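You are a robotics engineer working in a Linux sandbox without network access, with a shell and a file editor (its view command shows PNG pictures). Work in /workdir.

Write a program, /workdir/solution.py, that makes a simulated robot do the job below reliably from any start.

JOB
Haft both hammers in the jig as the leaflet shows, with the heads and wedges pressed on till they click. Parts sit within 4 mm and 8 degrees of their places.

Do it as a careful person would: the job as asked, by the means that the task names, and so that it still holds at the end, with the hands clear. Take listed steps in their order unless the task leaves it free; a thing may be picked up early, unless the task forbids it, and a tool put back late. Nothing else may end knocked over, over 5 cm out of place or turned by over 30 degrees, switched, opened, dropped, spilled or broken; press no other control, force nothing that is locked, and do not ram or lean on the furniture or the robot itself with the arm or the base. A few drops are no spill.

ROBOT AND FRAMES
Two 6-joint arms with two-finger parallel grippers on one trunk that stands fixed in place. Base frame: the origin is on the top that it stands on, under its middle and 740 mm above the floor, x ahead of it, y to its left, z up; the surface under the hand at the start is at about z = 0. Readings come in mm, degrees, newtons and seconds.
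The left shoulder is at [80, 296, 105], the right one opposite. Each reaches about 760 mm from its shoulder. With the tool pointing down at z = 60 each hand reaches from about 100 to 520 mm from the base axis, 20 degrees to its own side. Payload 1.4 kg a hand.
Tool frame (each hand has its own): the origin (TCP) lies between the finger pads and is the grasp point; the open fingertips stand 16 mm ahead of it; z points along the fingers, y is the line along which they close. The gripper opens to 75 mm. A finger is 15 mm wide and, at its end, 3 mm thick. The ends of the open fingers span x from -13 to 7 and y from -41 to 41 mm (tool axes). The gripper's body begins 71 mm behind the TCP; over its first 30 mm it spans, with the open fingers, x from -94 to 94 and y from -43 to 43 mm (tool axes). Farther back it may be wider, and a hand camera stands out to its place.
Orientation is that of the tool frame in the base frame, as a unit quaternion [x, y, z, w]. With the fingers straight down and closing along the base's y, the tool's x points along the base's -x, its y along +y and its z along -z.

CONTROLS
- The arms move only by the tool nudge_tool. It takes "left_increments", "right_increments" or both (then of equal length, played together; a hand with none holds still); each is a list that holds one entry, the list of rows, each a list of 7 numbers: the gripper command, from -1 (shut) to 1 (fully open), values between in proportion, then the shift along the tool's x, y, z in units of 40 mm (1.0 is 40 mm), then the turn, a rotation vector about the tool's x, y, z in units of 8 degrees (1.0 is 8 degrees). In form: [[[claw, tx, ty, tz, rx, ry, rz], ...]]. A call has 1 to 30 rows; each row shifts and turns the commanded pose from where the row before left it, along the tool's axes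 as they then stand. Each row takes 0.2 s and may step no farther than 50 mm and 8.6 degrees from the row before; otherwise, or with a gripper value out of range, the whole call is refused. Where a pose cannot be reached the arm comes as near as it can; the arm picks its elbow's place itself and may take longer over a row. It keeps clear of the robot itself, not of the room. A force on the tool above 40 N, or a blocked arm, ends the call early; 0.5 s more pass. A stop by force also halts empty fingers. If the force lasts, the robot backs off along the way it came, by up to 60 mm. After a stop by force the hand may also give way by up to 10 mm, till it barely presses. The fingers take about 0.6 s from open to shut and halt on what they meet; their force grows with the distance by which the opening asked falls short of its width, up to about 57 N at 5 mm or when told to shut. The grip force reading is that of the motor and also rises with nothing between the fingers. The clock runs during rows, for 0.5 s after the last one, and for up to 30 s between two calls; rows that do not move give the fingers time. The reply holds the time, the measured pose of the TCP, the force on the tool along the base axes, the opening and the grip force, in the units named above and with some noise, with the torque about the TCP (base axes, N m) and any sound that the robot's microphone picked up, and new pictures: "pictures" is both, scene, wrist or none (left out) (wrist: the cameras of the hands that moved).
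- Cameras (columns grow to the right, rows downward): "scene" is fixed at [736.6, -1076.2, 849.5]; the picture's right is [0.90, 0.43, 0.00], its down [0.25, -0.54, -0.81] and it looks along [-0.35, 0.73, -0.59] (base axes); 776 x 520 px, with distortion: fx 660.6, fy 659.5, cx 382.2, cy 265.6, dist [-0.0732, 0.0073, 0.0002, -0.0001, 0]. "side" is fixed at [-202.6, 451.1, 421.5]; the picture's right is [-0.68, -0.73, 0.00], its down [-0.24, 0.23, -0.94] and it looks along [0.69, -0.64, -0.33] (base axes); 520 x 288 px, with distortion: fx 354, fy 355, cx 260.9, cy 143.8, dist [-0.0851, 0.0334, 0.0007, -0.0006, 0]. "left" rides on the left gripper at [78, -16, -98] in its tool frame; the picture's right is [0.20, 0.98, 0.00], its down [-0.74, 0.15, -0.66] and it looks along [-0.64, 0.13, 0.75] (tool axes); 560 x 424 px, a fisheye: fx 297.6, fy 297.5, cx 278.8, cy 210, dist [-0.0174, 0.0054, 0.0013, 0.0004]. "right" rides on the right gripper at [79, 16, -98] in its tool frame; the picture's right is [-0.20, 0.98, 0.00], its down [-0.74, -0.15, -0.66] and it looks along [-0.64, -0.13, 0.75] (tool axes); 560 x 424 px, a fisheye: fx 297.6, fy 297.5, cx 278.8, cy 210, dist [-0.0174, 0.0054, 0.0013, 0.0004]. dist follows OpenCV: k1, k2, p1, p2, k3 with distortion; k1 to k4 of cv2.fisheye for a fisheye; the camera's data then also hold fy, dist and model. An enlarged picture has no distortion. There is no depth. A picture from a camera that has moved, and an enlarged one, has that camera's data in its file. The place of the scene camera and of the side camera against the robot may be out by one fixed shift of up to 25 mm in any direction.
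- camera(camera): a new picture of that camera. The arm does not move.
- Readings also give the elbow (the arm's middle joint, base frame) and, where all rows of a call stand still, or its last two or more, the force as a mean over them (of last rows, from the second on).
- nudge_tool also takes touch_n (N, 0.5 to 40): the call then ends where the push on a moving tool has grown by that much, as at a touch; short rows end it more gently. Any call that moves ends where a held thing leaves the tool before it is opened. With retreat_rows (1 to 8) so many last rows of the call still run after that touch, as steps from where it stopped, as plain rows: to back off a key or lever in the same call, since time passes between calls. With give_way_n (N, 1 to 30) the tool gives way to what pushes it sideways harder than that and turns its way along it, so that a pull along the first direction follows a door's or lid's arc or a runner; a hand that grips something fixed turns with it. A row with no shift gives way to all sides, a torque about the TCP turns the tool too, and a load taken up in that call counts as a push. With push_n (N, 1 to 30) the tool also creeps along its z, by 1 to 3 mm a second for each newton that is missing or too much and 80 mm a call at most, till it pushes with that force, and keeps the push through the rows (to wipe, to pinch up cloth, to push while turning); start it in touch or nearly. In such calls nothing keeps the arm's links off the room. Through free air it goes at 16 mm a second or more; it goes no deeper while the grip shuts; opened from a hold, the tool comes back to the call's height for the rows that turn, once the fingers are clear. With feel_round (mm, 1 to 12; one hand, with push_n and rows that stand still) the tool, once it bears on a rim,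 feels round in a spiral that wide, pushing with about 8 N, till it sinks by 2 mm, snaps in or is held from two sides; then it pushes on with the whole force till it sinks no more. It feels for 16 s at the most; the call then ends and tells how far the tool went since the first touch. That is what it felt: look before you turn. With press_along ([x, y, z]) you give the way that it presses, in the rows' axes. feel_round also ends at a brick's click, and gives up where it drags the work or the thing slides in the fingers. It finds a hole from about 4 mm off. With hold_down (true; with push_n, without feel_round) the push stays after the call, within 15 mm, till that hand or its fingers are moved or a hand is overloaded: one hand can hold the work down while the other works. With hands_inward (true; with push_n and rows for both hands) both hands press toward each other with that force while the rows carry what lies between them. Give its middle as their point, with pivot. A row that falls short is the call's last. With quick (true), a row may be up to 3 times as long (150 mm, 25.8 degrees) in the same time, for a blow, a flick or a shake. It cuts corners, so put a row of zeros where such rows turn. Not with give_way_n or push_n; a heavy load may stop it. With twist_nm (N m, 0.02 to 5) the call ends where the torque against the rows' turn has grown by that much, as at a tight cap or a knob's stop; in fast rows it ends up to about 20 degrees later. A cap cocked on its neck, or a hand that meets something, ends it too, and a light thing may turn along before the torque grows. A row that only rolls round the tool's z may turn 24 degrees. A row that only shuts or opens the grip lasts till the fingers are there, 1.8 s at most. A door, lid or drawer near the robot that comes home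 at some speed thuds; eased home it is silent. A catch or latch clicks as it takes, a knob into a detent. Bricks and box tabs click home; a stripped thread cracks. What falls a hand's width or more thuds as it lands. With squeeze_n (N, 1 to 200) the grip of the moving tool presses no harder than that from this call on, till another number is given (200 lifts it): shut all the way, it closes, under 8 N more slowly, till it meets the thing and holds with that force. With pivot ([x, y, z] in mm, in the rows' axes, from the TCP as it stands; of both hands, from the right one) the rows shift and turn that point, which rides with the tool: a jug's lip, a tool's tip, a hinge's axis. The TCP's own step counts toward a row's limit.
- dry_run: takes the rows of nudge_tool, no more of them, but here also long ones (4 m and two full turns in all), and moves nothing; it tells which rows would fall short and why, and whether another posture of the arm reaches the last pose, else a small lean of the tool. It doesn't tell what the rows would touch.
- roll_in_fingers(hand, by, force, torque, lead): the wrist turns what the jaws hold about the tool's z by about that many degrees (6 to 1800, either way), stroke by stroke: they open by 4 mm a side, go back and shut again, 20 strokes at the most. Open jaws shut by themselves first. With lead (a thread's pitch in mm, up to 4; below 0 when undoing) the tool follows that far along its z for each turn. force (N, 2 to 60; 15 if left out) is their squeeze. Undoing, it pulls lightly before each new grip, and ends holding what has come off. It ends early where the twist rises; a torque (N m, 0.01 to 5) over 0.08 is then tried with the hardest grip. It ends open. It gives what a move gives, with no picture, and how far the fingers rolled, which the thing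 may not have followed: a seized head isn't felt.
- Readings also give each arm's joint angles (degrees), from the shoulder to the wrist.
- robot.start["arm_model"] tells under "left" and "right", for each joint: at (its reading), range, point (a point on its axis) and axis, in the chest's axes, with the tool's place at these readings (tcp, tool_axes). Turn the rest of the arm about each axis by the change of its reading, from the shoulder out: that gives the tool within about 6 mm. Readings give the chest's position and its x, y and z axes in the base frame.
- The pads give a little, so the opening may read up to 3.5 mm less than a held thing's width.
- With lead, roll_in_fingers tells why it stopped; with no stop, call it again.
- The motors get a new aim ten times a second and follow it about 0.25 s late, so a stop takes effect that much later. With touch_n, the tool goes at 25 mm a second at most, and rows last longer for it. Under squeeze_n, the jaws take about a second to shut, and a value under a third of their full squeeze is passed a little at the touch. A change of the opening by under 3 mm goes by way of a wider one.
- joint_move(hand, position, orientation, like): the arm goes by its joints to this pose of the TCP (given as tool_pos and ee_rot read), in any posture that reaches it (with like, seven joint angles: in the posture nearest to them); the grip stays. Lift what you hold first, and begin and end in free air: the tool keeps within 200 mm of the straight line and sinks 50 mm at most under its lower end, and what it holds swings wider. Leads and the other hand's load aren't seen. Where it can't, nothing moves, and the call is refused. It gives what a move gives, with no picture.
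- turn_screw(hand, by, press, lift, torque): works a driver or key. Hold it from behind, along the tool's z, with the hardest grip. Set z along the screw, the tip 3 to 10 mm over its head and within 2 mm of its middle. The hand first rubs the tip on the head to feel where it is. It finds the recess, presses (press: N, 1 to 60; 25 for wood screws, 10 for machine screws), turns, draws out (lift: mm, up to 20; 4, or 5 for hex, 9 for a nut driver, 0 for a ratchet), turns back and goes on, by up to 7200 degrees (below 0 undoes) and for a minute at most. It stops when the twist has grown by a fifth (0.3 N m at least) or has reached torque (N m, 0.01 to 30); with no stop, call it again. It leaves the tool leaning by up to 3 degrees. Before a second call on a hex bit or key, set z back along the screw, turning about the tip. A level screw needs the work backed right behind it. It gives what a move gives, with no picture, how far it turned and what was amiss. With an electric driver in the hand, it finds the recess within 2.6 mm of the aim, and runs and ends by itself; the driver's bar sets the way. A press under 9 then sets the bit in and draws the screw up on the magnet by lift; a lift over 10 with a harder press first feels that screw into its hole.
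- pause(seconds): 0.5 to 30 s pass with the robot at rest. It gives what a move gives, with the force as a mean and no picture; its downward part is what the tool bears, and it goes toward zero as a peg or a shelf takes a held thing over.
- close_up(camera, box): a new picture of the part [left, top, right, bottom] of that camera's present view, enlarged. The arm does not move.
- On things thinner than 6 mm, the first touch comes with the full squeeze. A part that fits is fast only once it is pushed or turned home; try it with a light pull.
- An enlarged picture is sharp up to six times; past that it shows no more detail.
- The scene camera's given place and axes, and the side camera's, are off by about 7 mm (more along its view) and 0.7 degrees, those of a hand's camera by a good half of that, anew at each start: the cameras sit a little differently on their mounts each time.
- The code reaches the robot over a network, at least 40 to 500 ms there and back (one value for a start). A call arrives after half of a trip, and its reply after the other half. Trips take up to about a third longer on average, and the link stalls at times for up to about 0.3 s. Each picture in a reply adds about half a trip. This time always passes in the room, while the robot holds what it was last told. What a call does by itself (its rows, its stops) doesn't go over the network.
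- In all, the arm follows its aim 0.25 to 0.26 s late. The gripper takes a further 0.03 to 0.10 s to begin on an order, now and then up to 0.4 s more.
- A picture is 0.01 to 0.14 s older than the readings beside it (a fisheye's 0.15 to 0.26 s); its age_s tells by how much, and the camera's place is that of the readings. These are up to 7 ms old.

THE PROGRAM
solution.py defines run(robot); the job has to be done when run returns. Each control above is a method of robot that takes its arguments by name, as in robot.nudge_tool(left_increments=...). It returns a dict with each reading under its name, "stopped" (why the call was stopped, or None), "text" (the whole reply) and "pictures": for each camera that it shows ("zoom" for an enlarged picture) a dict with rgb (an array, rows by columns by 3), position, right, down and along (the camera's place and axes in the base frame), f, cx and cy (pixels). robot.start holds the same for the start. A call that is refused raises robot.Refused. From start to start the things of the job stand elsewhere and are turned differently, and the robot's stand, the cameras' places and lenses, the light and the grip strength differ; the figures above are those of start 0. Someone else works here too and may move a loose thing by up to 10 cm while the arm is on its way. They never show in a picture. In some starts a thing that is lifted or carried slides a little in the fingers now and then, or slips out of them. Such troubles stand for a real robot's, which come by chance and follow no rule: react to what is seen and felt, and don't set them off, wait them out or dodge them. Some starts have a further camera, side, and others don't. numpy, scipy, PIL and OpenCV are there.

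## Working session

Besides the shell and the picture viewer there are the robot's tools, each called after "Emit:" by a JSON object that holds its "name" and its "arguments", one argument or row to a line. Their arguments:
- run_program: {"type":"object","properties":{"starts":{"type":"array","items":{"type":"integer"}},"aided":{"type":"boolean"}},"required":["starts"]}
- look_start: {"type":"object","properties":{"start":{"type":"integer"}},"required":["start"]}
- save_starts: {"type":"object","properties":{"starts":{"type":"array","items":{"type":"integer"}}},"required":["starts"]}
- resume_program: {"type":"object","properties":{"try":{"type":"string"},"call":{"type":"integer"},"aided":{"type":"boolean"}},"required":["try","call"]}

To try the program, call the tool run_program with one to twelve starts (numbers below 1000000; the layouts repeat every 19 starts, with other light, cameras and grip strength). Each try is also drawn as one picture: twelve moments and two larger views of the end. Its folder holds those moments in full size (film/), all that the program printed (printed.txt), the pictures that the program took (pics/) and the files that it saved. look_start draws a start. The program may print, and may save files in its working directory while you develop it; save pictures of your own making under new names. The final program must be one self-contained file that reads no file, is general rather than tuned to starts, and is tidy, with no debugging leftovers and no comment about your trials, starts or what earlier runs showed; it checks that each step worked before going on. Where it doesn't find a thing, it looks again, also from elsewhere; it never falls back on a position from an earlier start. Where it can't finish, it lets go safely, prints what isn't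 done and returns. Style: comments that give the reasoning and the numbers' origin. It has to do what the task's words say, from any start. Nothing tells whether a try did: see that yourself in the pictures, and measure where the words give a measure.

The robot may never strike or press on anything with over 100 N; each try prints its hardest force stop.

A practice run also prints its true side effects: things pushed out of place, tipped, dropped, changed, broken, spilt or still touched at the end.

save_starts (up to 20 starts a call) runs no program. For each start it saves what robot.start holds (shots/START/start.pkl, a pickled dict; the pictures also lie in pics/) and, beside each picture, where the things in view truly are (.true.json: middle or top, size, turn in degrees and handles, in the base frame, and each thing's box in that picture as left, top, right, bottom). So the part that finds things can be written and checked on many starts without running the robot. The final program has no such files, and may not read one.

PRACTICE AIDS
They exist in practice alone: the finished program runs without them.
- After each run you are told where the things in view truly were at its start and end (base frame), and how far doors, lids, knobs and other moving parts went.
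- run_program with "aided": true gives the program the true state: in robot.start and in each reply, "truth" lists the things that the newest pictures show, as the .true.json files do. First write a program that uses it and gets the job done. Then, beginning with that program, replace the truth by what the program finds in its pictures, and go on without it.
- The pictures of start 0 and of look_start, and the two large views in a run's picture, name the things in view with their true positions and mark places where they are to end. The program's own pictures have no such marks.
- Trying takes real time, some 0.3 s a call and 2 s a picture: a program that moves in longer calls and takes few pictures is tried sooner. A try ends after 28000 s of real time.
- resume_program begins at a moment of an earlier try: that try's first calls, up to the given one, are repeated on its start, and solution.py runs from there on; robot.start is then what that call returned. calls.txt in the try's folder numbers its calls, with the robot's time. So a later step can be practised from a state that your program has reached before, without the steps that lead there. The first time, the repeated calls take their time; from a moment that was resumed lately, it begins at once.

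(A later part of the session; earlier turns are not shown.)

View /workdir/v/a.png

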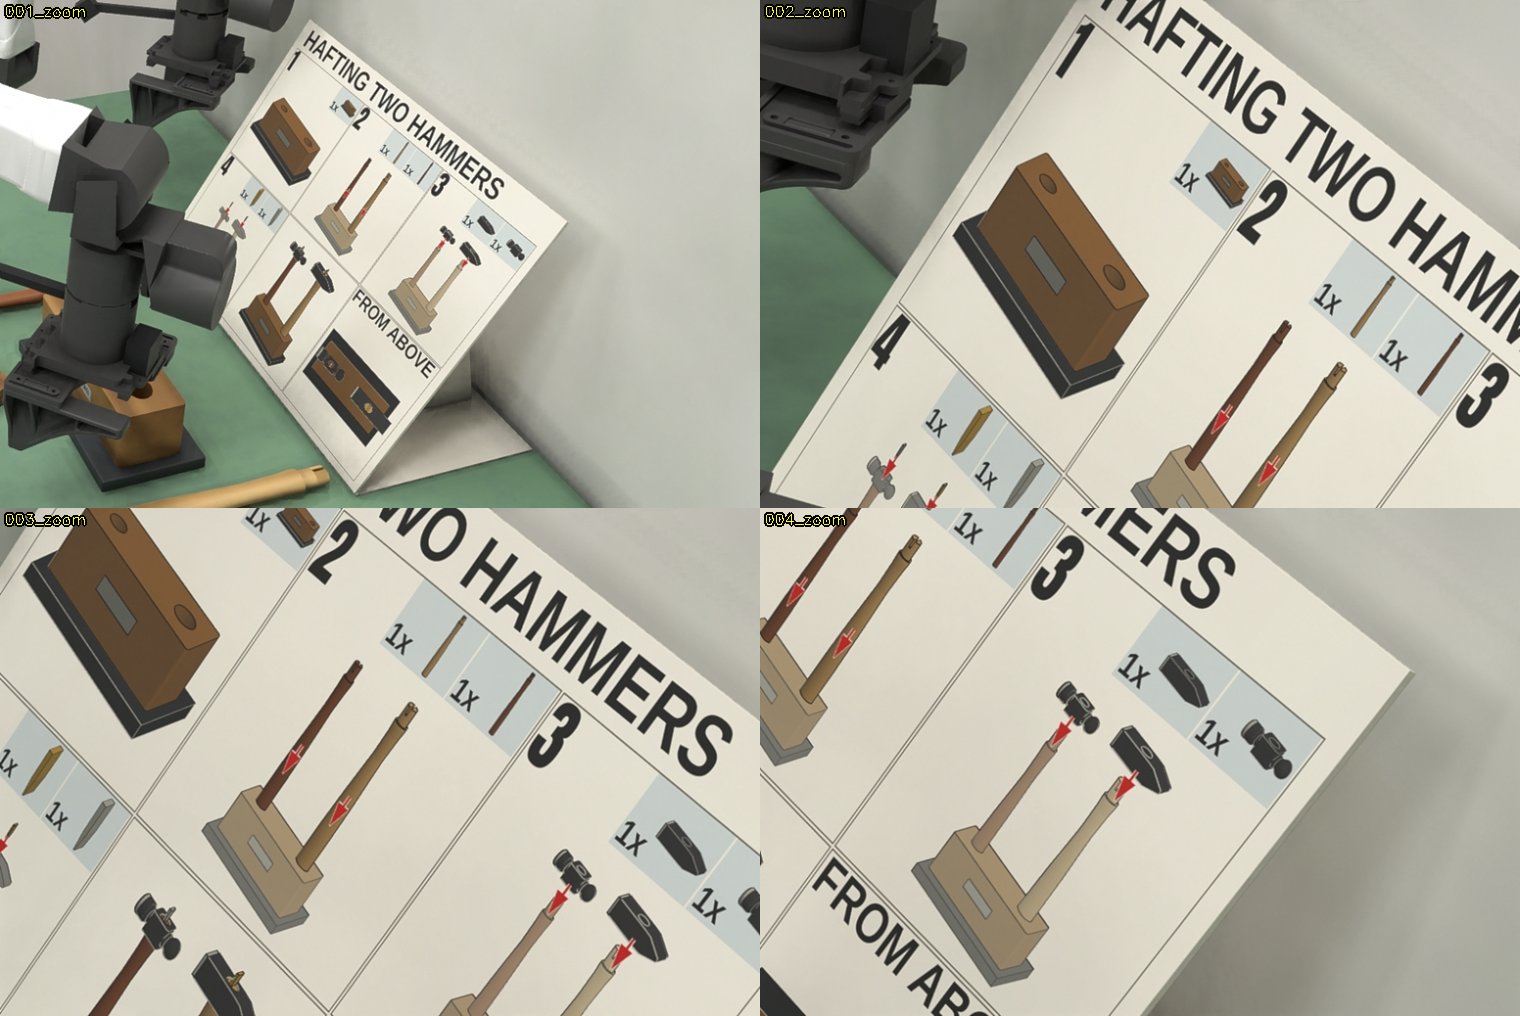

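```bash
cd /workdir; wc -l src/*; cat /tmp/e4.txt | tail -5; cat src/00_head* src/10_geometry* src/20_solids* src/25_things*
```

```text
   12 src/00_head.py
  135 src/10_geometry.py
   94 src/20_solids.py
   87 src/25_things.py
  191 src/30_vision.py
   82 src/40_belief.py
  151 src/50_arm.py
  212 src/60_bench.py
  209 src/70_sight.py
  294 src/80_job.py
  299 src/90_job.py
 1766 total
"""Haft two hammers in the jig: shafts, then heads, then wedges, as the leaflet shows."""

import collections
import itertools
import re

import cv2
import numpy as np
from scipy.spatial import ConvexHull
from scipy.spatial.transform import Rotation


# ---------------------------------------------------------------------------
# Poses (4 x 4 matrices, mm and degrees) and the arm's kinematics
# ---------------------------------------------------------------------------

def pose(p=(0, 0, 0), R=None):
    T = np.eye(4)
    T[:3, 3] = p
    if R is not None:
        T[:3, :3] = R
    return T


def shift(x=0.0, y=0.0, z=0.0):
    return pose((x, y, z))


def turn(x=0.0, y=0.0, z=0.0):
    """The turn by a rotation vector in degrees."""
    return pose(R=cv2.Rodrigues(np.radians([x, y, z]))[0])


def inv(T):
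    return pose(-T[:3, :3].T @ T[:3, 3], T[:3, :3].T)


def apply(T, points):
    return np.asarray(points, float) @ T[:3, :3].T + T[:3, 3]


def rotvec(T):
    return np.degrees(Rotation.from_matrix(T[:3, :3]).as_rotvec())


def step(v):
    """The pose for six numbers: a shift and a rotation vector."""
    return shift(*v[:3]) @ turn(*v[3:6])


def gap(A, B):
    """The six numbers that lead from pose A to pose B, in A's axes."""
    D = inv(A) @ B
    return np.concatenate([D[:3, 3], rotvec(D)])


def carry(D):
    """The matrix that turns a small step of a frame into that of a frame fixed to it at D."""
    R, p = D[:3, :3].T, D[:3, 3]
    return np.block([[R, np.radians(R @ np.cross(np.eye(3), p).T)], [np.zeros((3, 3)), R]])


def between(A, B, share):
    return A @ step(share * gap(A, B))


def norm(v):
    return np.linalg.norm(v, axis=-1)


def unit(v):
    return v / np.maximum(norm(v), 1e-9)[..., None]


def heading(v):
    return np.degrees(np.arctan2(v[1], v[0]))


def wrap(angle):
    return (angle + 180) % 360 - 180


def angle_between(a, b):
    return np.degrees(np.arccos(np.clip(unit(a) @ unit(b), -1, 1)))


UP = np.array([0, 0, 1.0])
DOWN = turn(y=180)      # fingers down, closing along y, camera toward -x


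class Kinematics:
    """One arm. Its lengths are those of robot.start["arm_model"], turned to the
    readings HOME, at which the upper arm stands upright and the tool points down."""

    HOME = np.array([0, 0, 90, 90, 90, 0.0])
    LOW = np.array([-148, -88, 2, -88, 2, -118.0])
    HIGH = np.array([173, 118, 175, 88, 178, 118.0])
    POINTS = np.array([[0, 0, 64], [20, 0, 105], [20, 0, 369], [265, 0, 429], [265, 0, 355], [265, 0, 355.0]])
    TOOL = shift(221, 0, 188.7) @ DOWN

    def __init__(self, hand):
        s = self.sign = 1 if hand == "right" else -1
        self.foot = np.array([60, -300.0 * s, 0])
        self.axes = np.array([[0, 0, s], [0, 1, 0], [0, 1, 0], [0, 1, 0], [-s, 0, 0], [0, 0, -s]], float)

    def links(self, q):
        """How each of the six links is displaced from its place at HOME."""
        T, out = pose(self.foot), []
        for point, axis, angle in zip(self.POINTS, self.axes, q - self.HOME):
            M = turn(*(axis * angle))
            M[:3, 3] = point - M[:3, :3] @ point
            T = T @ M
            out.append(T)
        return out

    def forward(self, q):
        return self.links(q)[5] @ self.TOOL

    def rates(self, q, point):
        """How a point on the hand moves (mm) and turns (degrees) for a degree of each joint."""
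        links = self.links(q)
        axes = np.array([L[:3, :3] @ axis for L, axis in zip(links, self.axes)])
        pivots = np.array([apply(L, p) for L, p in zip(links, self.POINTS)])
        return np.vstack([np.radians(np.cross(axes, point - pivots)).T, axes.T])

    def inverse(self, T):
        """The joints for a tool pose, and the room left to the nearest joint limit
        (degrees; below zero out of reach). The last two axes meet in the wrist
        point, which fixes the arm's plane; the rest is a triangle in that plane."""
        x, z = T[:3, 0], T[:3, 2]
        wrist = T[:3, 3] - 44 * x - 166.3 * z - self.foot
        swing = np.arctan2(wrist[1], wrist[0])
        out, across = np.array([np.cos(swing), np.sin(swing), 0]), np.array([-np.sin(swing), np.cos(swing), 0])
        rise = np.arctan2(z[2], z @ out)
        r = np.hypot(wrist[0], wrist[1]) - 74 * np.cos(rise) - 20
        h = wrist[2] - 74 * np.sin(rise) - 105
        upper, fore = 264.0, np.hypot(245, 60)
        bend = np.arccos(np.clip((r * r + h * h - upper ** 2 - fore ** 2) / (2 * upper * fore), -1, 1))
        shoulder = 90 - np.degrees(np.arctan2(h, r) + np.arctan2(fore * np.sin(bend), upper + fore * np.cos(bend)))
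        elbow = np.degrees(bend + np.arctan2(60, 245))
        x0 = np.sin(rise) * out - [0, 0, np.cos(rise)]
        q = np.array([self.sign * np.degrees(swing), shoulder, elbow,
                      wrap(90 - np.degrees(rise) - shoulder - elbow),
                      90 - self.sign * np.degrees(np.arcsin(np.clip(z @ across, -1, 1))),
                      self.sign * np.degrees(np.arctan2(x @ np.cross(z, x0), x @ x0))])
        return q, min((upper + fore - np.hypot(r, h)) / 2, (q - self.LOW).min(), (self.HIGH - q).min())

# ---------------------------------------------------------------------------
# Shapes of the things, for matching their outlines to pictures
# ---------------------------------------------------------------------------

WOOD, STEEL, HOLE, POLISH, SHINY = range(5)


def oval(a, b, n=32):
    t = np.arange(n) * 2 * np.pi / n
    return np.stack([a * np.cos(t), b * np.sin(t)], 1)


def oblong(a, b, r=0.0):
    """A rectangle of half sides a and b with corners rounded to r."""
    t = np.radians([0, 22.5, 45, 67.5, 90] if r else [45])
    return np.vstack([np.stack([r * np.cos(t + k * np.pi / 2) + sx * (a - r),
                                r * np.sin(t + k * np.pi / 2) + sy * (b - r)], 1)
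                      for k, (sx, sy) in enumerate([(1, 1), (-1, 1), (-1, -1), (1, -1)])])


def stack(sections, axis=2):
    """Rings of points from (place along the axis, outline) pairs."""
    rings = np.array([np.c_[outline, np.full(len(outline), at)] for at, outline in sections])
    return np.roll(rings, axis + 1, axis=2)


class Solid:
    """A body skinned over stacks of rings, with flat marks (rims of holes) on it.
    It keeps short bits of edge with the normals of the faces on their two sides,
    and the convex slices between the rings, which tell what it hides."""

    def __init__(self, bodies, marks=(), pitch=3.0):
        edges, self.slices = [], []
        for rings, material in bodies:
            ahead = np.roll(rings, -1, axis=1)
            axis = unit(rings[-1].mean(0) - rings[0].mean(0))
            sides = unit(np.cross(ahead[1:] - rings[:-1], rings[1:] - ahead[:-1]))
            cap = np.broadcast_to(axis, sides[:1].shape)
            faces = np.concatenate([-cap, sides, cap])
            edges.append((rings, ahead, faces[:-1], faces[1:], material))
            edges.append((rings[:-1], rings[1:], np.roll(sides, 1, axis=1), sides, material))
            for low, high in zip(rings, rings[1:]):
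                if np.ptp(np.r_[low, high] @ axis) > 0.05:
                    planes = ConvexHull(np.r_[low, high], qhull_options="QJ").equations
                    self.slices.append(planes[np.unique(planes.round(2), axis=0, return_index=True)[1]])
        for ring, normal, material in marks:
            face = np.broadcast_to(np.array(normal, float), ring.shape)
            ahead = np.roll(ring, -1, axis=0)
            outward = unit(np.cross(ahead - ring, face))
            outward *= np.sign(((ring - ring.mean(0)) * outward).sum(1))[:, None]
            edges.append((ring, ahead, face, 1e-3 * outward - face, -1 - material))
        rows = np.vstack([np.c_[np.hstack([np.reshape(v, (-1, 3)) for v in e[:4]]), np.full(np.size(e[0]) // 3, e[4])]
                          for e in edges])
        length = norm(rows[:, 3:6] - rows[:, :3])
        rows, length = rows[length > 1e-3], length[length > 1e-3]
        count = np.ceil(length / pitch).astype(int)
        share = np.concatenate([(np.arange(n) + 0.5) / n for n in count])[:, None]
        rows = np.repeat(rows, count, axis=0)
        self.points = rows[:, :3] + share * (rows[:, 3:6] - rows[:, :3])
        self.along = unit(rows[:, 3:6] - rows[:, :3])
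        self.left, self.right = rows[:, 6:9], rows[:, 9:12]
        self.is_mark = rows[:, 12] < 0
        self.material = np.where(self.is_mark, -1 - rows[:, 12], rows[:, 12]).astype(int)
        self.smooth = (self.left * self.right).sum(1) > np.cos(np.radians(28))
        self.dark = (self.material == STEEL).all()
        self.corners = np.vstack([rings.reshape(-1, 3) for rings, _ in bodies])
        self.boxes = np.array([[rings.min((0, 1)), rings.max((0, 1))] for rings, _ in bodies])
        self.middle = (self.corners.min(0) + self.corners.max(0)) / 2
        self.radius = norm(self.corners - self.middle).max()

    def hides(self, eye, points, grow=0.0):
        """Which points lie behind or in this body, grown by some mm, as seen from the eye."""
        rays, hidden = points - eye, np.zeros(len(points), bool)
        for planes in self.slices:
            room = grow - planes[:, :3] @ eye - planes[:, 3]
            rate = rays @ planes[:, :3].T
            t = room / np.where(np.abs(rate) < 1e-9, 1e-9, rate)
            hidden |= np.where(rate < 0, t, 0).max(1) < np.minimum(np.where(rate >= 0, t, 1).min(1), 1)
        return hidden

    def outline(self, eye):
        """The bits of edge that bound the body or a mark as seen from the eye: their
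        indices, and their outward normals at right angles to the line of sight. On shiny
        metal each face mirrors something else, so there all edges in view count."""
        rays = unit(self.points - eye)
        a, b = (self.left * rays).sum(1), (self.right * rays).sum(1)
        creases = (self.material == SHINY) & ~self.smooth & (np.maximum(a, b) < -0.1)
        chosen = np.flatnonzero(np.where(self.is_mark, a < -0.15, a * b < 0) | creases)
        rays, middle = rays[chosen], unit(self.left[chosen] + self.right[chosen])
        normals = unit(np.cross(self.along[chosen], rays))
        normals *= np.copysign(1, (normals * middle).sum(1))[:, None]
        rounded = unit(middle - rays * (middle * rays).sum(1)[:, None])
        return chosen, np.where(self.smooth[chosen, None], rounded, normals)



# All sizes below were measured on enlarged pictures. Each part's frame has the axes
# that it has in the finished job: x along the jig, y toward the leaflet, z up.

JIG_TOP, SOCKET_FLOOR, SLOT_DEPTH = 74.0, 14.0, 12.0
RACK_TOP, RACK_FLOOR, WEDGE_LENGTH = 21.0, 10.0, 26.0


def rim(a, b, x, z):
    """The mouth of an oval hole in a face that looks up (z above zero) or down."""
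    return np.c_[oval(a, b) + [x, 0], np.full(32, z)], (0, 0, np.sign(z)), HOLE


def shaft_shape(length, a, b, shoulder, tenon):
    """From the butt, at the origin, by way of the neck to the shoulder and the tenon."""
    profile = [(0, .9), (.008, 1), (.3, 1), (.4, .94), (.5, .89), (.6, .81), (.7, .72),
               (.8, .69), (.9, .74), (.96, .83), (1, .86)]
    rings = [(at * shoulder, oval(a * k, b * k)) for at, k in profile]
    ends = stack([(length, oval(*tenon))])[0], stack([(length, oblong(2.2, tenon[1] - 0.3))])[0]
    return Solid([(stack(rings + [(shoulder + 0.01, oval(*tenon)), (length, oval(*tenon))]), WOOD)],
                 [(ends[0], UP, WOOD), (ends[1], UP, HOLE)], pitch=2.0)


def turned(profile):
    """A round body along x from (x, radius) pairs."""
    return stack([(x, oval(r, r)) for x, r in profile], 0)


def ball_pein_shape():
    ball = [(32.1 + 10.9 * np.sin(t), 10.9 * np.cos(t)) for t in np.radians(np.linspace(-46, 80, 10))]
    return Solid([(stack([(z, oblong(16.9, 10.9, 3.8)) for z in (-12, 12)]), STEEL),
                  (turned([(16.9, 8.8), (21, 6.9)] + ball), STEEL),
                  (turned([(-37, 11.5), (-26.7, 11.5), (-21.4, 8.1), (-16.9, 8.8)]), STEEL),
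                  (turned([(-44.1, 10.1), (-42.3, 11.5), (-37, 11.5)]), POLISH)],
                 [rim(9.5, 6.5, 0, z) for z in (-12, 12)])


def cross_pein_shape():
    bar = [(-47, 13.5), (28.7, 13.5), (59.3, 2.8), (60, 1.9)]
    return Solid([(stack([(x, oblong(13.4, h, 0.8)) for x, h in bar], 0), STEEL),
                  (stack([(x, oblong(h, h, 2.2)) for x, h in ((-50.4, 12.1), (-49.5, 12.9), (-47, 12.9))], 0), POLISH)],
                 [rim(11.8, 7.9, 0, z) for z in (-13.5, 13.5)])


def wedge_shape(width):
    """A plate 4 mm thick that tapers to its thin end, at the origin."""
    return Solid([(stack([(z, oblong(half, width / 2)) for z, half in ((0, 0.4), (10, 2), (WEDGE_LENGTH, 2))]), SHINY)], pitch=0.6)


def finger_shape(side):
    """One finger in the tool's axes, with its pad at y = 0: a plate with a straight
    edge on the camera's side, which widens and thickens toward the hand."""
    sections = [(-71, -98, 27, 4), (-59, -95, 27, 4), (-46, -66, 21.4, 3.8), (-30, -45, 14.7, 1.8),
                (-11, -28.4, 7, 0.5), (14.5, -6.6, 2.5, 0)]
    rings = [(z, np.array([[7, 0], [7, thick], [x, thick], [x, relief]])) for z, x, thick, relief in sections]
    rings.append((16, np.array([[6, 0], [6, 1.9], [-5, 1.9], [-5, 0]])))
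    return stack([(z, (ring * [1, side])[::side]) for z, ring in rings])


FINGERS = {side: Solid([(finger_shape(side), STEEL)]) for side in (1, -1)}
OPEN_FINGERS = Solid([(finger_shape(side)[2:] + [0, 37.5 * side, 0], STEEL) for side in (1, -1)])
PALM = Solid([(stack([(z, oblong(52, 44) - [46, 0]) for z in (-95, -71)]), STEEL)])

SHAPES = {
    "jig": Solid([(stack([(z, oblong(112 - d, 52 - d, 1.5)) for z, d in ((0, 1), (1, 0), (13, 0), (14, 1))]), STEEL),
                  (stack([(z, oblong(100, 32, 4)) for z in (14, JIG_TOP)]), WOOD)],
                 [rim(13.6, 10.1, -65, JIG_TOP), rim(16.6, 12.1, 65, JIG_TOP)]),
    "rack": Solid([(stack([(z, oblong(42, 20, 3)) for z in (0, RACK_TOP)]), WOOD)]),
    "hickory shaft": shaft_shape(250, 13, 9.5, 226, (9, 6)),
    "ash shaft": shaft_shape(275, 16, 11.5, 248, (11, 7.3)),
    "ball pein head": ball_pein_shape(),
    "cross pein head": cross_pein_shape(),
    "narrow wedge": wedge_shape(10),
    "wide wedge": wedge_shape(13),
}

# The leaflet puts the ball pein on the hickory shaft, in the jig's left socket, and the
# cross pein on the ash shaft, in the right one; both striking faces look to the left.
Hammer = collections.namedtuple("Hammer", "shaft head wedge socket length butt head_height head_width slot")
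HAMMERS = [Hammer("hickory shaft", "ball pein head", "narrow wedge", -65, 250, (26, 19), 24, 23, -22),
           Hammer("ash shaft", "cross pein head", "wide wedge", 65, 275, (32, 23), 27, 27, 22)]
HAMMER_OF = {name: hammer for hammer in HAMMERS for name in hammer[:3]}
STROKES = {name: stroke for hammer in HAMMERS       # how far each part slides, from the first touch till it is home
           for name, stroke in zip(hammer, (JIG_TOP - SOCKET_FLOOR, hammer.head_height, SLOT_DEPTH))}
WEIGHTS = {"hickory shaft": 0.6, "ash shaft": 0.9, "ball pein head": 2.2, "cross pein head": 3.5,
           "narrow wedge": 0.0, "wide wedge": 0.0, "rack": 0.5}      # newtons
```

```bash
cd /workdir; cat src/30_vision* src/40_belief*
```

```text
# ---------------------------------------------------------------------------
# Pictures, and fitting outlines to them
# ---------------------------------------------------------------------------

def soft(x):
    return 1 / (1 + np.exp(-np.clip(x, -30, 30)))


def tints(rgb):
    """Log red over green, log green over blue and log brightness. The first two
    do not change with shadow; the offset of 8 tames the grain in dark pixels."""
    rgb = rgb + np.float32(8)
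    return np.stack([np.log(rgb[..., 0] / rgb[..., 1]), np.log(rgb[..., 1] / rgb[..., 2]),
                     np.log(rgb @ np.float32([0.3, 0.5, 0.2]))], -1)


class View:
    """A picture with its camera. Colours are taken relative to the green mat, which
    cancels the light and the camera's cast. Where the mat's tints aren't known yet,
    it is the least red of the large bright areas."""

    def __init__(self, picture, mat=None):
        self.rgb = cv2.GaussianBlur(np.asarray(picture["rgb"], np.float32), (0, 0), 0.7)
        self.size = np.array(self.rgb.shape[1::-1])
        axes = np.array([picture["right"], picture["down"], picture["along"]], float).T
        self.told = pose(picture["position"], Rotation.from_matrix(axes).as_matrix())
        self.f = np.array([picture["f"], picture.get("fy", picture["f"])], float)
        self.centre = np.array([picture["cx"], picture["cy"]], float)
        self.model, self.dist = picture.get("model"), np.array(picture.get("dist", np.zeros(5)), float)
        every = tints(cv2.resize(self.rgb, None, fx=0.25, fy=0.25, interpolation=cv2.INTER_AREA)).reshape(-1, 3)
        if mat is None:
            bright = every[every[:, 2] > np.percentile(every[:, 2], 85) - 0.75]
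            mat = np.median(bright[np.abs(bright[:, 0] - np.percentile(bright[:, 0], 12)) < 0.04], axis=0)
        green = every[(norm(every[:, :2] - mat[:2]) < 0.07) & (every[:, 2] > mat[2] - 0.9)]
        self.mat = mat if len(green) < 0.1 * len(every) else np.append(mat[:2], np.percentile(green[:, 2], 65))

    def project(self, points):
        """Pixels of points given in the camera's frame."""
        xy, z, k = points[..., :2], points[..., 2:], self.dist
        if self.model == "fisheye":
            r = np.maximum(norm(xy)[..., None], 1e-9)
            t = np.arctan2(r, z)
            return self.centre + self.f * xy / r * t * np.polyval([k[3], k[2], k[1], k[0], 1], t * t)
        xy = np.where(z > 1, xy / np.maximum(z, 1), 1e3)
        r2 = np.minimum((xy * xy).sum(-1, keepdims=True), 1.5)
        return self.centre + self.f * xy * (1 + k[0] * r2 + k[1] * r2 * r2)

    def covers(self, pixels, border=3):
        inside = ((pixels >= border) & (pixels <= self.size - 1 - border)).all(-1)
        return inside & (norm(pixels - self.centre) < 305) if self.model == "fisheye" else inside

    def colours(self, pixels):
        flat = np.float32(pixels).reshape(-1, 2)
        rows = np.resize(flat, (-(-len(flat) // 512), 512, 2))
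        rgb = cv2.remap(self.rgb, rows, None, cv2.INTER_LINEAR, borderMode=cv2.BORDER_REPLICATE)
        return rgb.reshape(-1, 3)[:len(flat)].reshape(*pixels.shape[:-1], 3)

    def likeness(self, rgb):
        """How much colours look like wood, steel and a hole, 0 to 1. Against the mat, greys read
        about +0.27 red and -0.2 yellow, the woods over +0.5 red; the blackened steel is
        under half as bright even on its lit side."""
        red, yellow, light = np.moveaxis(tints(rgb) - self.mat, -1, 0)
        wood = soft((red + 0.5 * yellow - 0.38) / 0.05)
        not_green = soft((red - yellow - 0.17) / 0.04)
        steel = (1 - wood) * np.maximum(not_green * soft((-0.3 - light) / 0.08), soft((-1.0 - light) / 0.08))
        return np.stack([wood, steel, soft(-light / 0.4)], -1)


class Edges:
    """What a picture shows across the outline that a solid would have at the pose T (in
    the camera's frame): for each bit of the outline, how strong a fitting edge is at each
    pixel's distance along its normal, up to reach. Screens are what may stand in the way:
    (solid, its pose in the camera's frame, a margin)."""

    def __init__(self, view, solid, T, reach, screens, most=260):
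        eye = inv(T)[:3, 3]
        chosen, normals = solid.outline(eye)
        points = solid.points[chosen]
        pixels = view.project(apply(T, points))
        keep = np.flatnonzero(view.covers(pixels))
        cell = 3.0      # pixels: edges nearer than this to each other would tell the same twice
        while True:
            cells = np.floor(pixels[keep] / cell) @ [1, 4096] + 0.1 * solid.material[chosen[keep]]
            keep = keep[np.unique(cells, return_index=True)[1]]
            if len(keep) <= most:
                break
            cell *= 1.4
        # Marks stay in view when they are flush with something. Black before black shows no edge,
        # so for steel the line of sight has to be clear beyond the outline as well.
        lifted = points + 0.4 * normals + 0.8 * unit(eye - points) + 2 * solid.left[chosen] * solid.is_mark[chosen, None]
        beyond = np.where(solid.material[chosen, None] == STEEL, eye + 2 * (points + normals - eye), lifted)
        keep = keep[~solid.hides(eye, beyond[keep])]
        for other, place, margin in screens:
            tested = apply(inv(place) @ T, (beyond if other.dark else lifted)[keep])
            keep = keep[~other.hides(inv(place)[:3, 3], tested, margin)]
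        self.count, self.reach = len(keep), reach
        if not self.count:
            return
        self.points, self.normals, self.pixels = points[keep], normals[keep], pixels[keep]
        self.material = solid.material[chosen[keep]]
        across = view.project(apply(T, self.points + 0.1 * self.normals)) - self.pixels
        self.scale = norm(across) / 0.1       # pixels per mm
        self.lever = np.c_[self.normals, np.radians(np.cross(self.points, self.normals))] * self.scale[:, None]
        across = unit(across)
        line = self.pixels[:, None] + np.arange(-reach - 2, reach + 3.0)[:, None] * across[:, None]
        aside = across[:, None, ::-1] * [1.2, -1.2]
        rgb = (view.colours(line - aside) + view.colours(line) + view.colours(line + aside)) / 3
        like = view.likeness(rgb)[np.arange(self.count), :, np.minimum(self.material, HOLE)]
        drop = np.clip(like[:, :-4] - like[:, 4:], 0, 1)
        fits = np.where(self.material[:, None] == HOLE, np.minimum(8 * drop, 1), 0.3 * like[:, :-4] + 0.7 * drop)
        fits[self.material > HOLE] = 0.4        # a mirror may have any colour
        self.slope = norm(rgb[:, 3:-1] - rgb[:, 1:-3]) / 2 * view.covers(line[:, 2:-2], 1)
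        self.strength = fits * self.slope / (self.slope + 5)

    def peaks(self):
        """The four best edges on each normal: offsets to a fraction of a pixel, strengths."""
        s, row = self.slope, np.arange(self.count)[:, None]
        top = (s[:, 1:-1] > s[:, :-2]) & (s[:, 1:-1] >= s[:, 2:])
        strength = np.where(top, self.strength[:, 1:-1], 0)
        best = np.argsort(-strength, axis=1)[:, :4]
        before, at, after = s[row, best], s[row, best + 1], s[row, best + 2]
        fraction = 0.5 * (after - before) / np.maximum(2 * at - before - after, 1e-6)
        return best + 1 - self.reach + np.clip(fraction, -0.5, 0.5), strength[row, best]


class Fit:
    """Finds the step x from an expected pose T (in the camera's frame; prior is the
    covariance of x) that lays a solid's outline on a picture's edges. share is then the
    part of the visible outline that lies on an edge, and found counts those bits."""

    def __init__(self, view, solid, T, prior, screens=()):
        self.view, self.solid, self.T, self.prior, self.screens = view, solid, T, prior, screens
        self.x, self.cov, self.share, self.found = np.zeros(6), prior, 0.0, 0
        if self.measure(1).count < 8:
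            return
        doubt = np.sqrt(np.percentile((self.edges.lever @ prior * self.edges.lever).sum(1), 80))     # pixels
        last = max(0.8, 0.12 * np.median(self.edges.scale))      # the shapes are good to a tenth of a mm or two
        if doubt > 3 * last:
            self.search(int(min(3 * doubt + 4, 90)))
        for width in np.geomspace(np.clip(doubt, 2 * last, 6 * last), last, 4):
            self.refine(width, last)

    def measure(self, reach):
        self.edges = Edges(self.view, self.solid, self.T @ step(self.x), reach, self.screens)
        return self.edges

    def rates(self):
        """How many pixels each bit of the outline moves outward for each part of x."""
        return self.edges.lever @ carry(turn(*self.x[3:]))

    def search(self, reach, rounds=6, tries=500):
        """A wide search for a first hold: draws of x are scored by the edge strength
        under their outlines, and the draws close in on the best ones."""
        random, cov = np.random.default_rng(0), self.prior * 1.5
        for _ in range(rounds):
            if self.measure(reach).count < 8:
                return
            draws = random.standard_normal((tries, 6)) @ np.linalg.cholesky(cov).T
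            moved = draws @ self.rates().T
            blur = float(np.clip(0.2 * moved.std(), 1.0, 12))
            field = np.pad(cv2.GaussianBlur(self.edges.strength, (0, 1), blur, sigmaY=1e-3), ((0, 0), (1, 1)))
            index = np.clip(np.rint(moved + reach + 1), 0, field.shape[1] - 1).astype(int)
            total = self.x + draws
            score = field[np.arange(len(field)), index].mean(1)
            score *= np.exp(-0.01 * (total @ np.linalg.inv(self.prior) * total).sum(1))
            best = draws[np.argsort(-score)[:tries // 20]]
            self.x = self.x + best[:6].mean(0)
            cov = np.cov(best.T) + 0.08 * cov

    def refine(self, width, last):
        """Least squares to the nearest strong edges within a band (pixels)."""
        self.share, self.found = 0.0, 0
        if self.measure(int(3 * width + 3)).count < 8:
            return
        rates, (offsets, strengths) = self.rates(), self.edges.peaks()
        dx, row, pull = np.zeros(6), np.arange(len(rates)), np.linalg.inv(self.prior)
        for _ in range(4):
            trust = strengths * np.exp(-0.5 * ((offsets - (rates @ dx)[:, None]) / (1.5 * width)) ** 2)
            best = trust.argmax(1)
            # Neighbouring bits share their errors, so each counts as if twice as vague.
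            weight = trust[row, best] / max(width, 2 * last) ** 2
            self.cov = np.linalg.inv(rates.T @ (weight[:, None] * rates) + pull)
            dx = self.cov @ (rates.T @ (weight * offsets[row, best]) - pull @ self.x)
        self.x = self.x + dx
        near = max(2 * width, 0.4 * np.median(self.edges.scale))
        self.hits = (strengths[row, best] > 0.1) & (np.abs(offsets[row, best] - rates @ dx) < near)
        faint = np.isin(self.edges.material, (HOLE, POLISH))      # these often show no edge at all
        self.found = self.hits.sum()
        self.share = self.found / np.where(self.hits | ~faint, 1, 0.4).sum()


# ---------------------------------------------------------------------------
# What is known, and how well
# ---------------------------------------------------------------------------

def spread(sizes, frame=None):
    """The covariance of a pose's error from six standard deviations. These hold in its own
    axes, or in those of another frame, in which the pose is then given."""
    A = np.diag(np.asarray(sizes, float)) if frame is None else carry(frame) * sizes
    return A @ A.T


class Belief:
    """Everything that is known only roughly, as one Kalman filter: the joints' errors,
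    the cameras' mountings and the things' poses. Each unknown is six numbers. Since their
    errors are kept together, two things seen in one picture are known against each other
    far better than either is known in the room."""

    def __init__(self):
        self.slots, self.anchors, self.used = {}, {}, set()
        self.x, self.cov = np.zeros(0), np.zeros((0, 0))

    def __getitem__(self, name):
        self.used.add(name)
        x, anchor = self.x[self.slots[name]], self.anchors[name]
        return x.copy() if anchor is None else anchor @ step(x)

    def rates(self, f):
        """The pose that f() works out from the unknowns, and its derivative by them."""
        self.used = set()
        T, J = f(), np.zeros((6, len(self.x)))
        for slot in [self.slots[name] for name in self.used]:
            for i in range(slot.start, slot.stop):
                self.x[i] += 0.01
                D = inv(T) @ f()
                self.x[i] -= 0.01
                J[:, i] = 100 * np.r_[D[:3, 3], np.degrees(D[[2, 0, 1], [1, 2, 0]] - D[[1, 2, 0], [2, 0, 1]]) / 2]
        return T, J

    def doubt(self, f):
        """The standard deviations of the pose f()."""
        J = self.rates(f)[1]
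        return np.sqrt(np.diag(J @ self.cov @ J.T))

    def set(self, name, value, error):
        """Starts an unknown anew: as a pose, as a function of the others that gives a pose,
        or (None) as six plain numbers about zero."""
        if name not in self.slots:
            self.slots[name] = slice(len(self.x), len(self.x) + 6)
            self.x, self.cov = np.pad(self.x, (0, 6)), np.pad(self.cov, (0, 6))
        anchor, J = self.rates(value) if callable(value) else (value, np.zeros((6, len(self.x))))
        slot, shared = self.slots[name], J @ self.cov
        own = shared @ J.T + error
        self.cov[slot], self.cov[:, slot] = shared, shared.T
        self.cov[slot, slot], self.x[slot], self.anchors[name] = own, 0, anchor

    def loosen(self, name, error):
        self.cov[self.slots[name], self.slots[name]] += error

    def fade(self, name, keep, error):
        """Lets an unknown that wanders about zero forget all but a share of its past."""
        slot = self.slots[name]
        self.x[slot] *= keep
        self.cov[slot] *= keep
        self.cov[:, slot] *= keep
        self.loosen(name, (1 - keep ** 2) * error)

    def learn(self, f, fit, error):
        """Takes in a fit of the pose f(). error is what no fit can get below."""
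        weight = np.linalg.inv(fit.cov) - np.linalg.inv(fit.prior)
        blunt = np.linalg.inv(np.eye(6) + weight @ error)
        weight, pull = blunt @ weight, blunt @ np.linalg.solve(fit.cov, fit.x)
        before = self.x.copy()
        for _ in range(2):      # once more from the new estimate, as turns of some degrees aren't linear
            T, J = self.rates(f)
            now = gap(fit.T, T)
            J = np.linalg.solve(carry(turn(*now[3:])), J)
            gain = self.cov @ J.T @ np.linalg.inv(np.eye(6) + weight @ J @ self.cov @ J.T)
            self.x = before + gain @ (pull - weight @ (now + J @ (before - self.x)))
        self.cov = self.cov - gain @ weight @ J @ self.cov
        self.cov = (self.cov + self.cov.T) / 2
```

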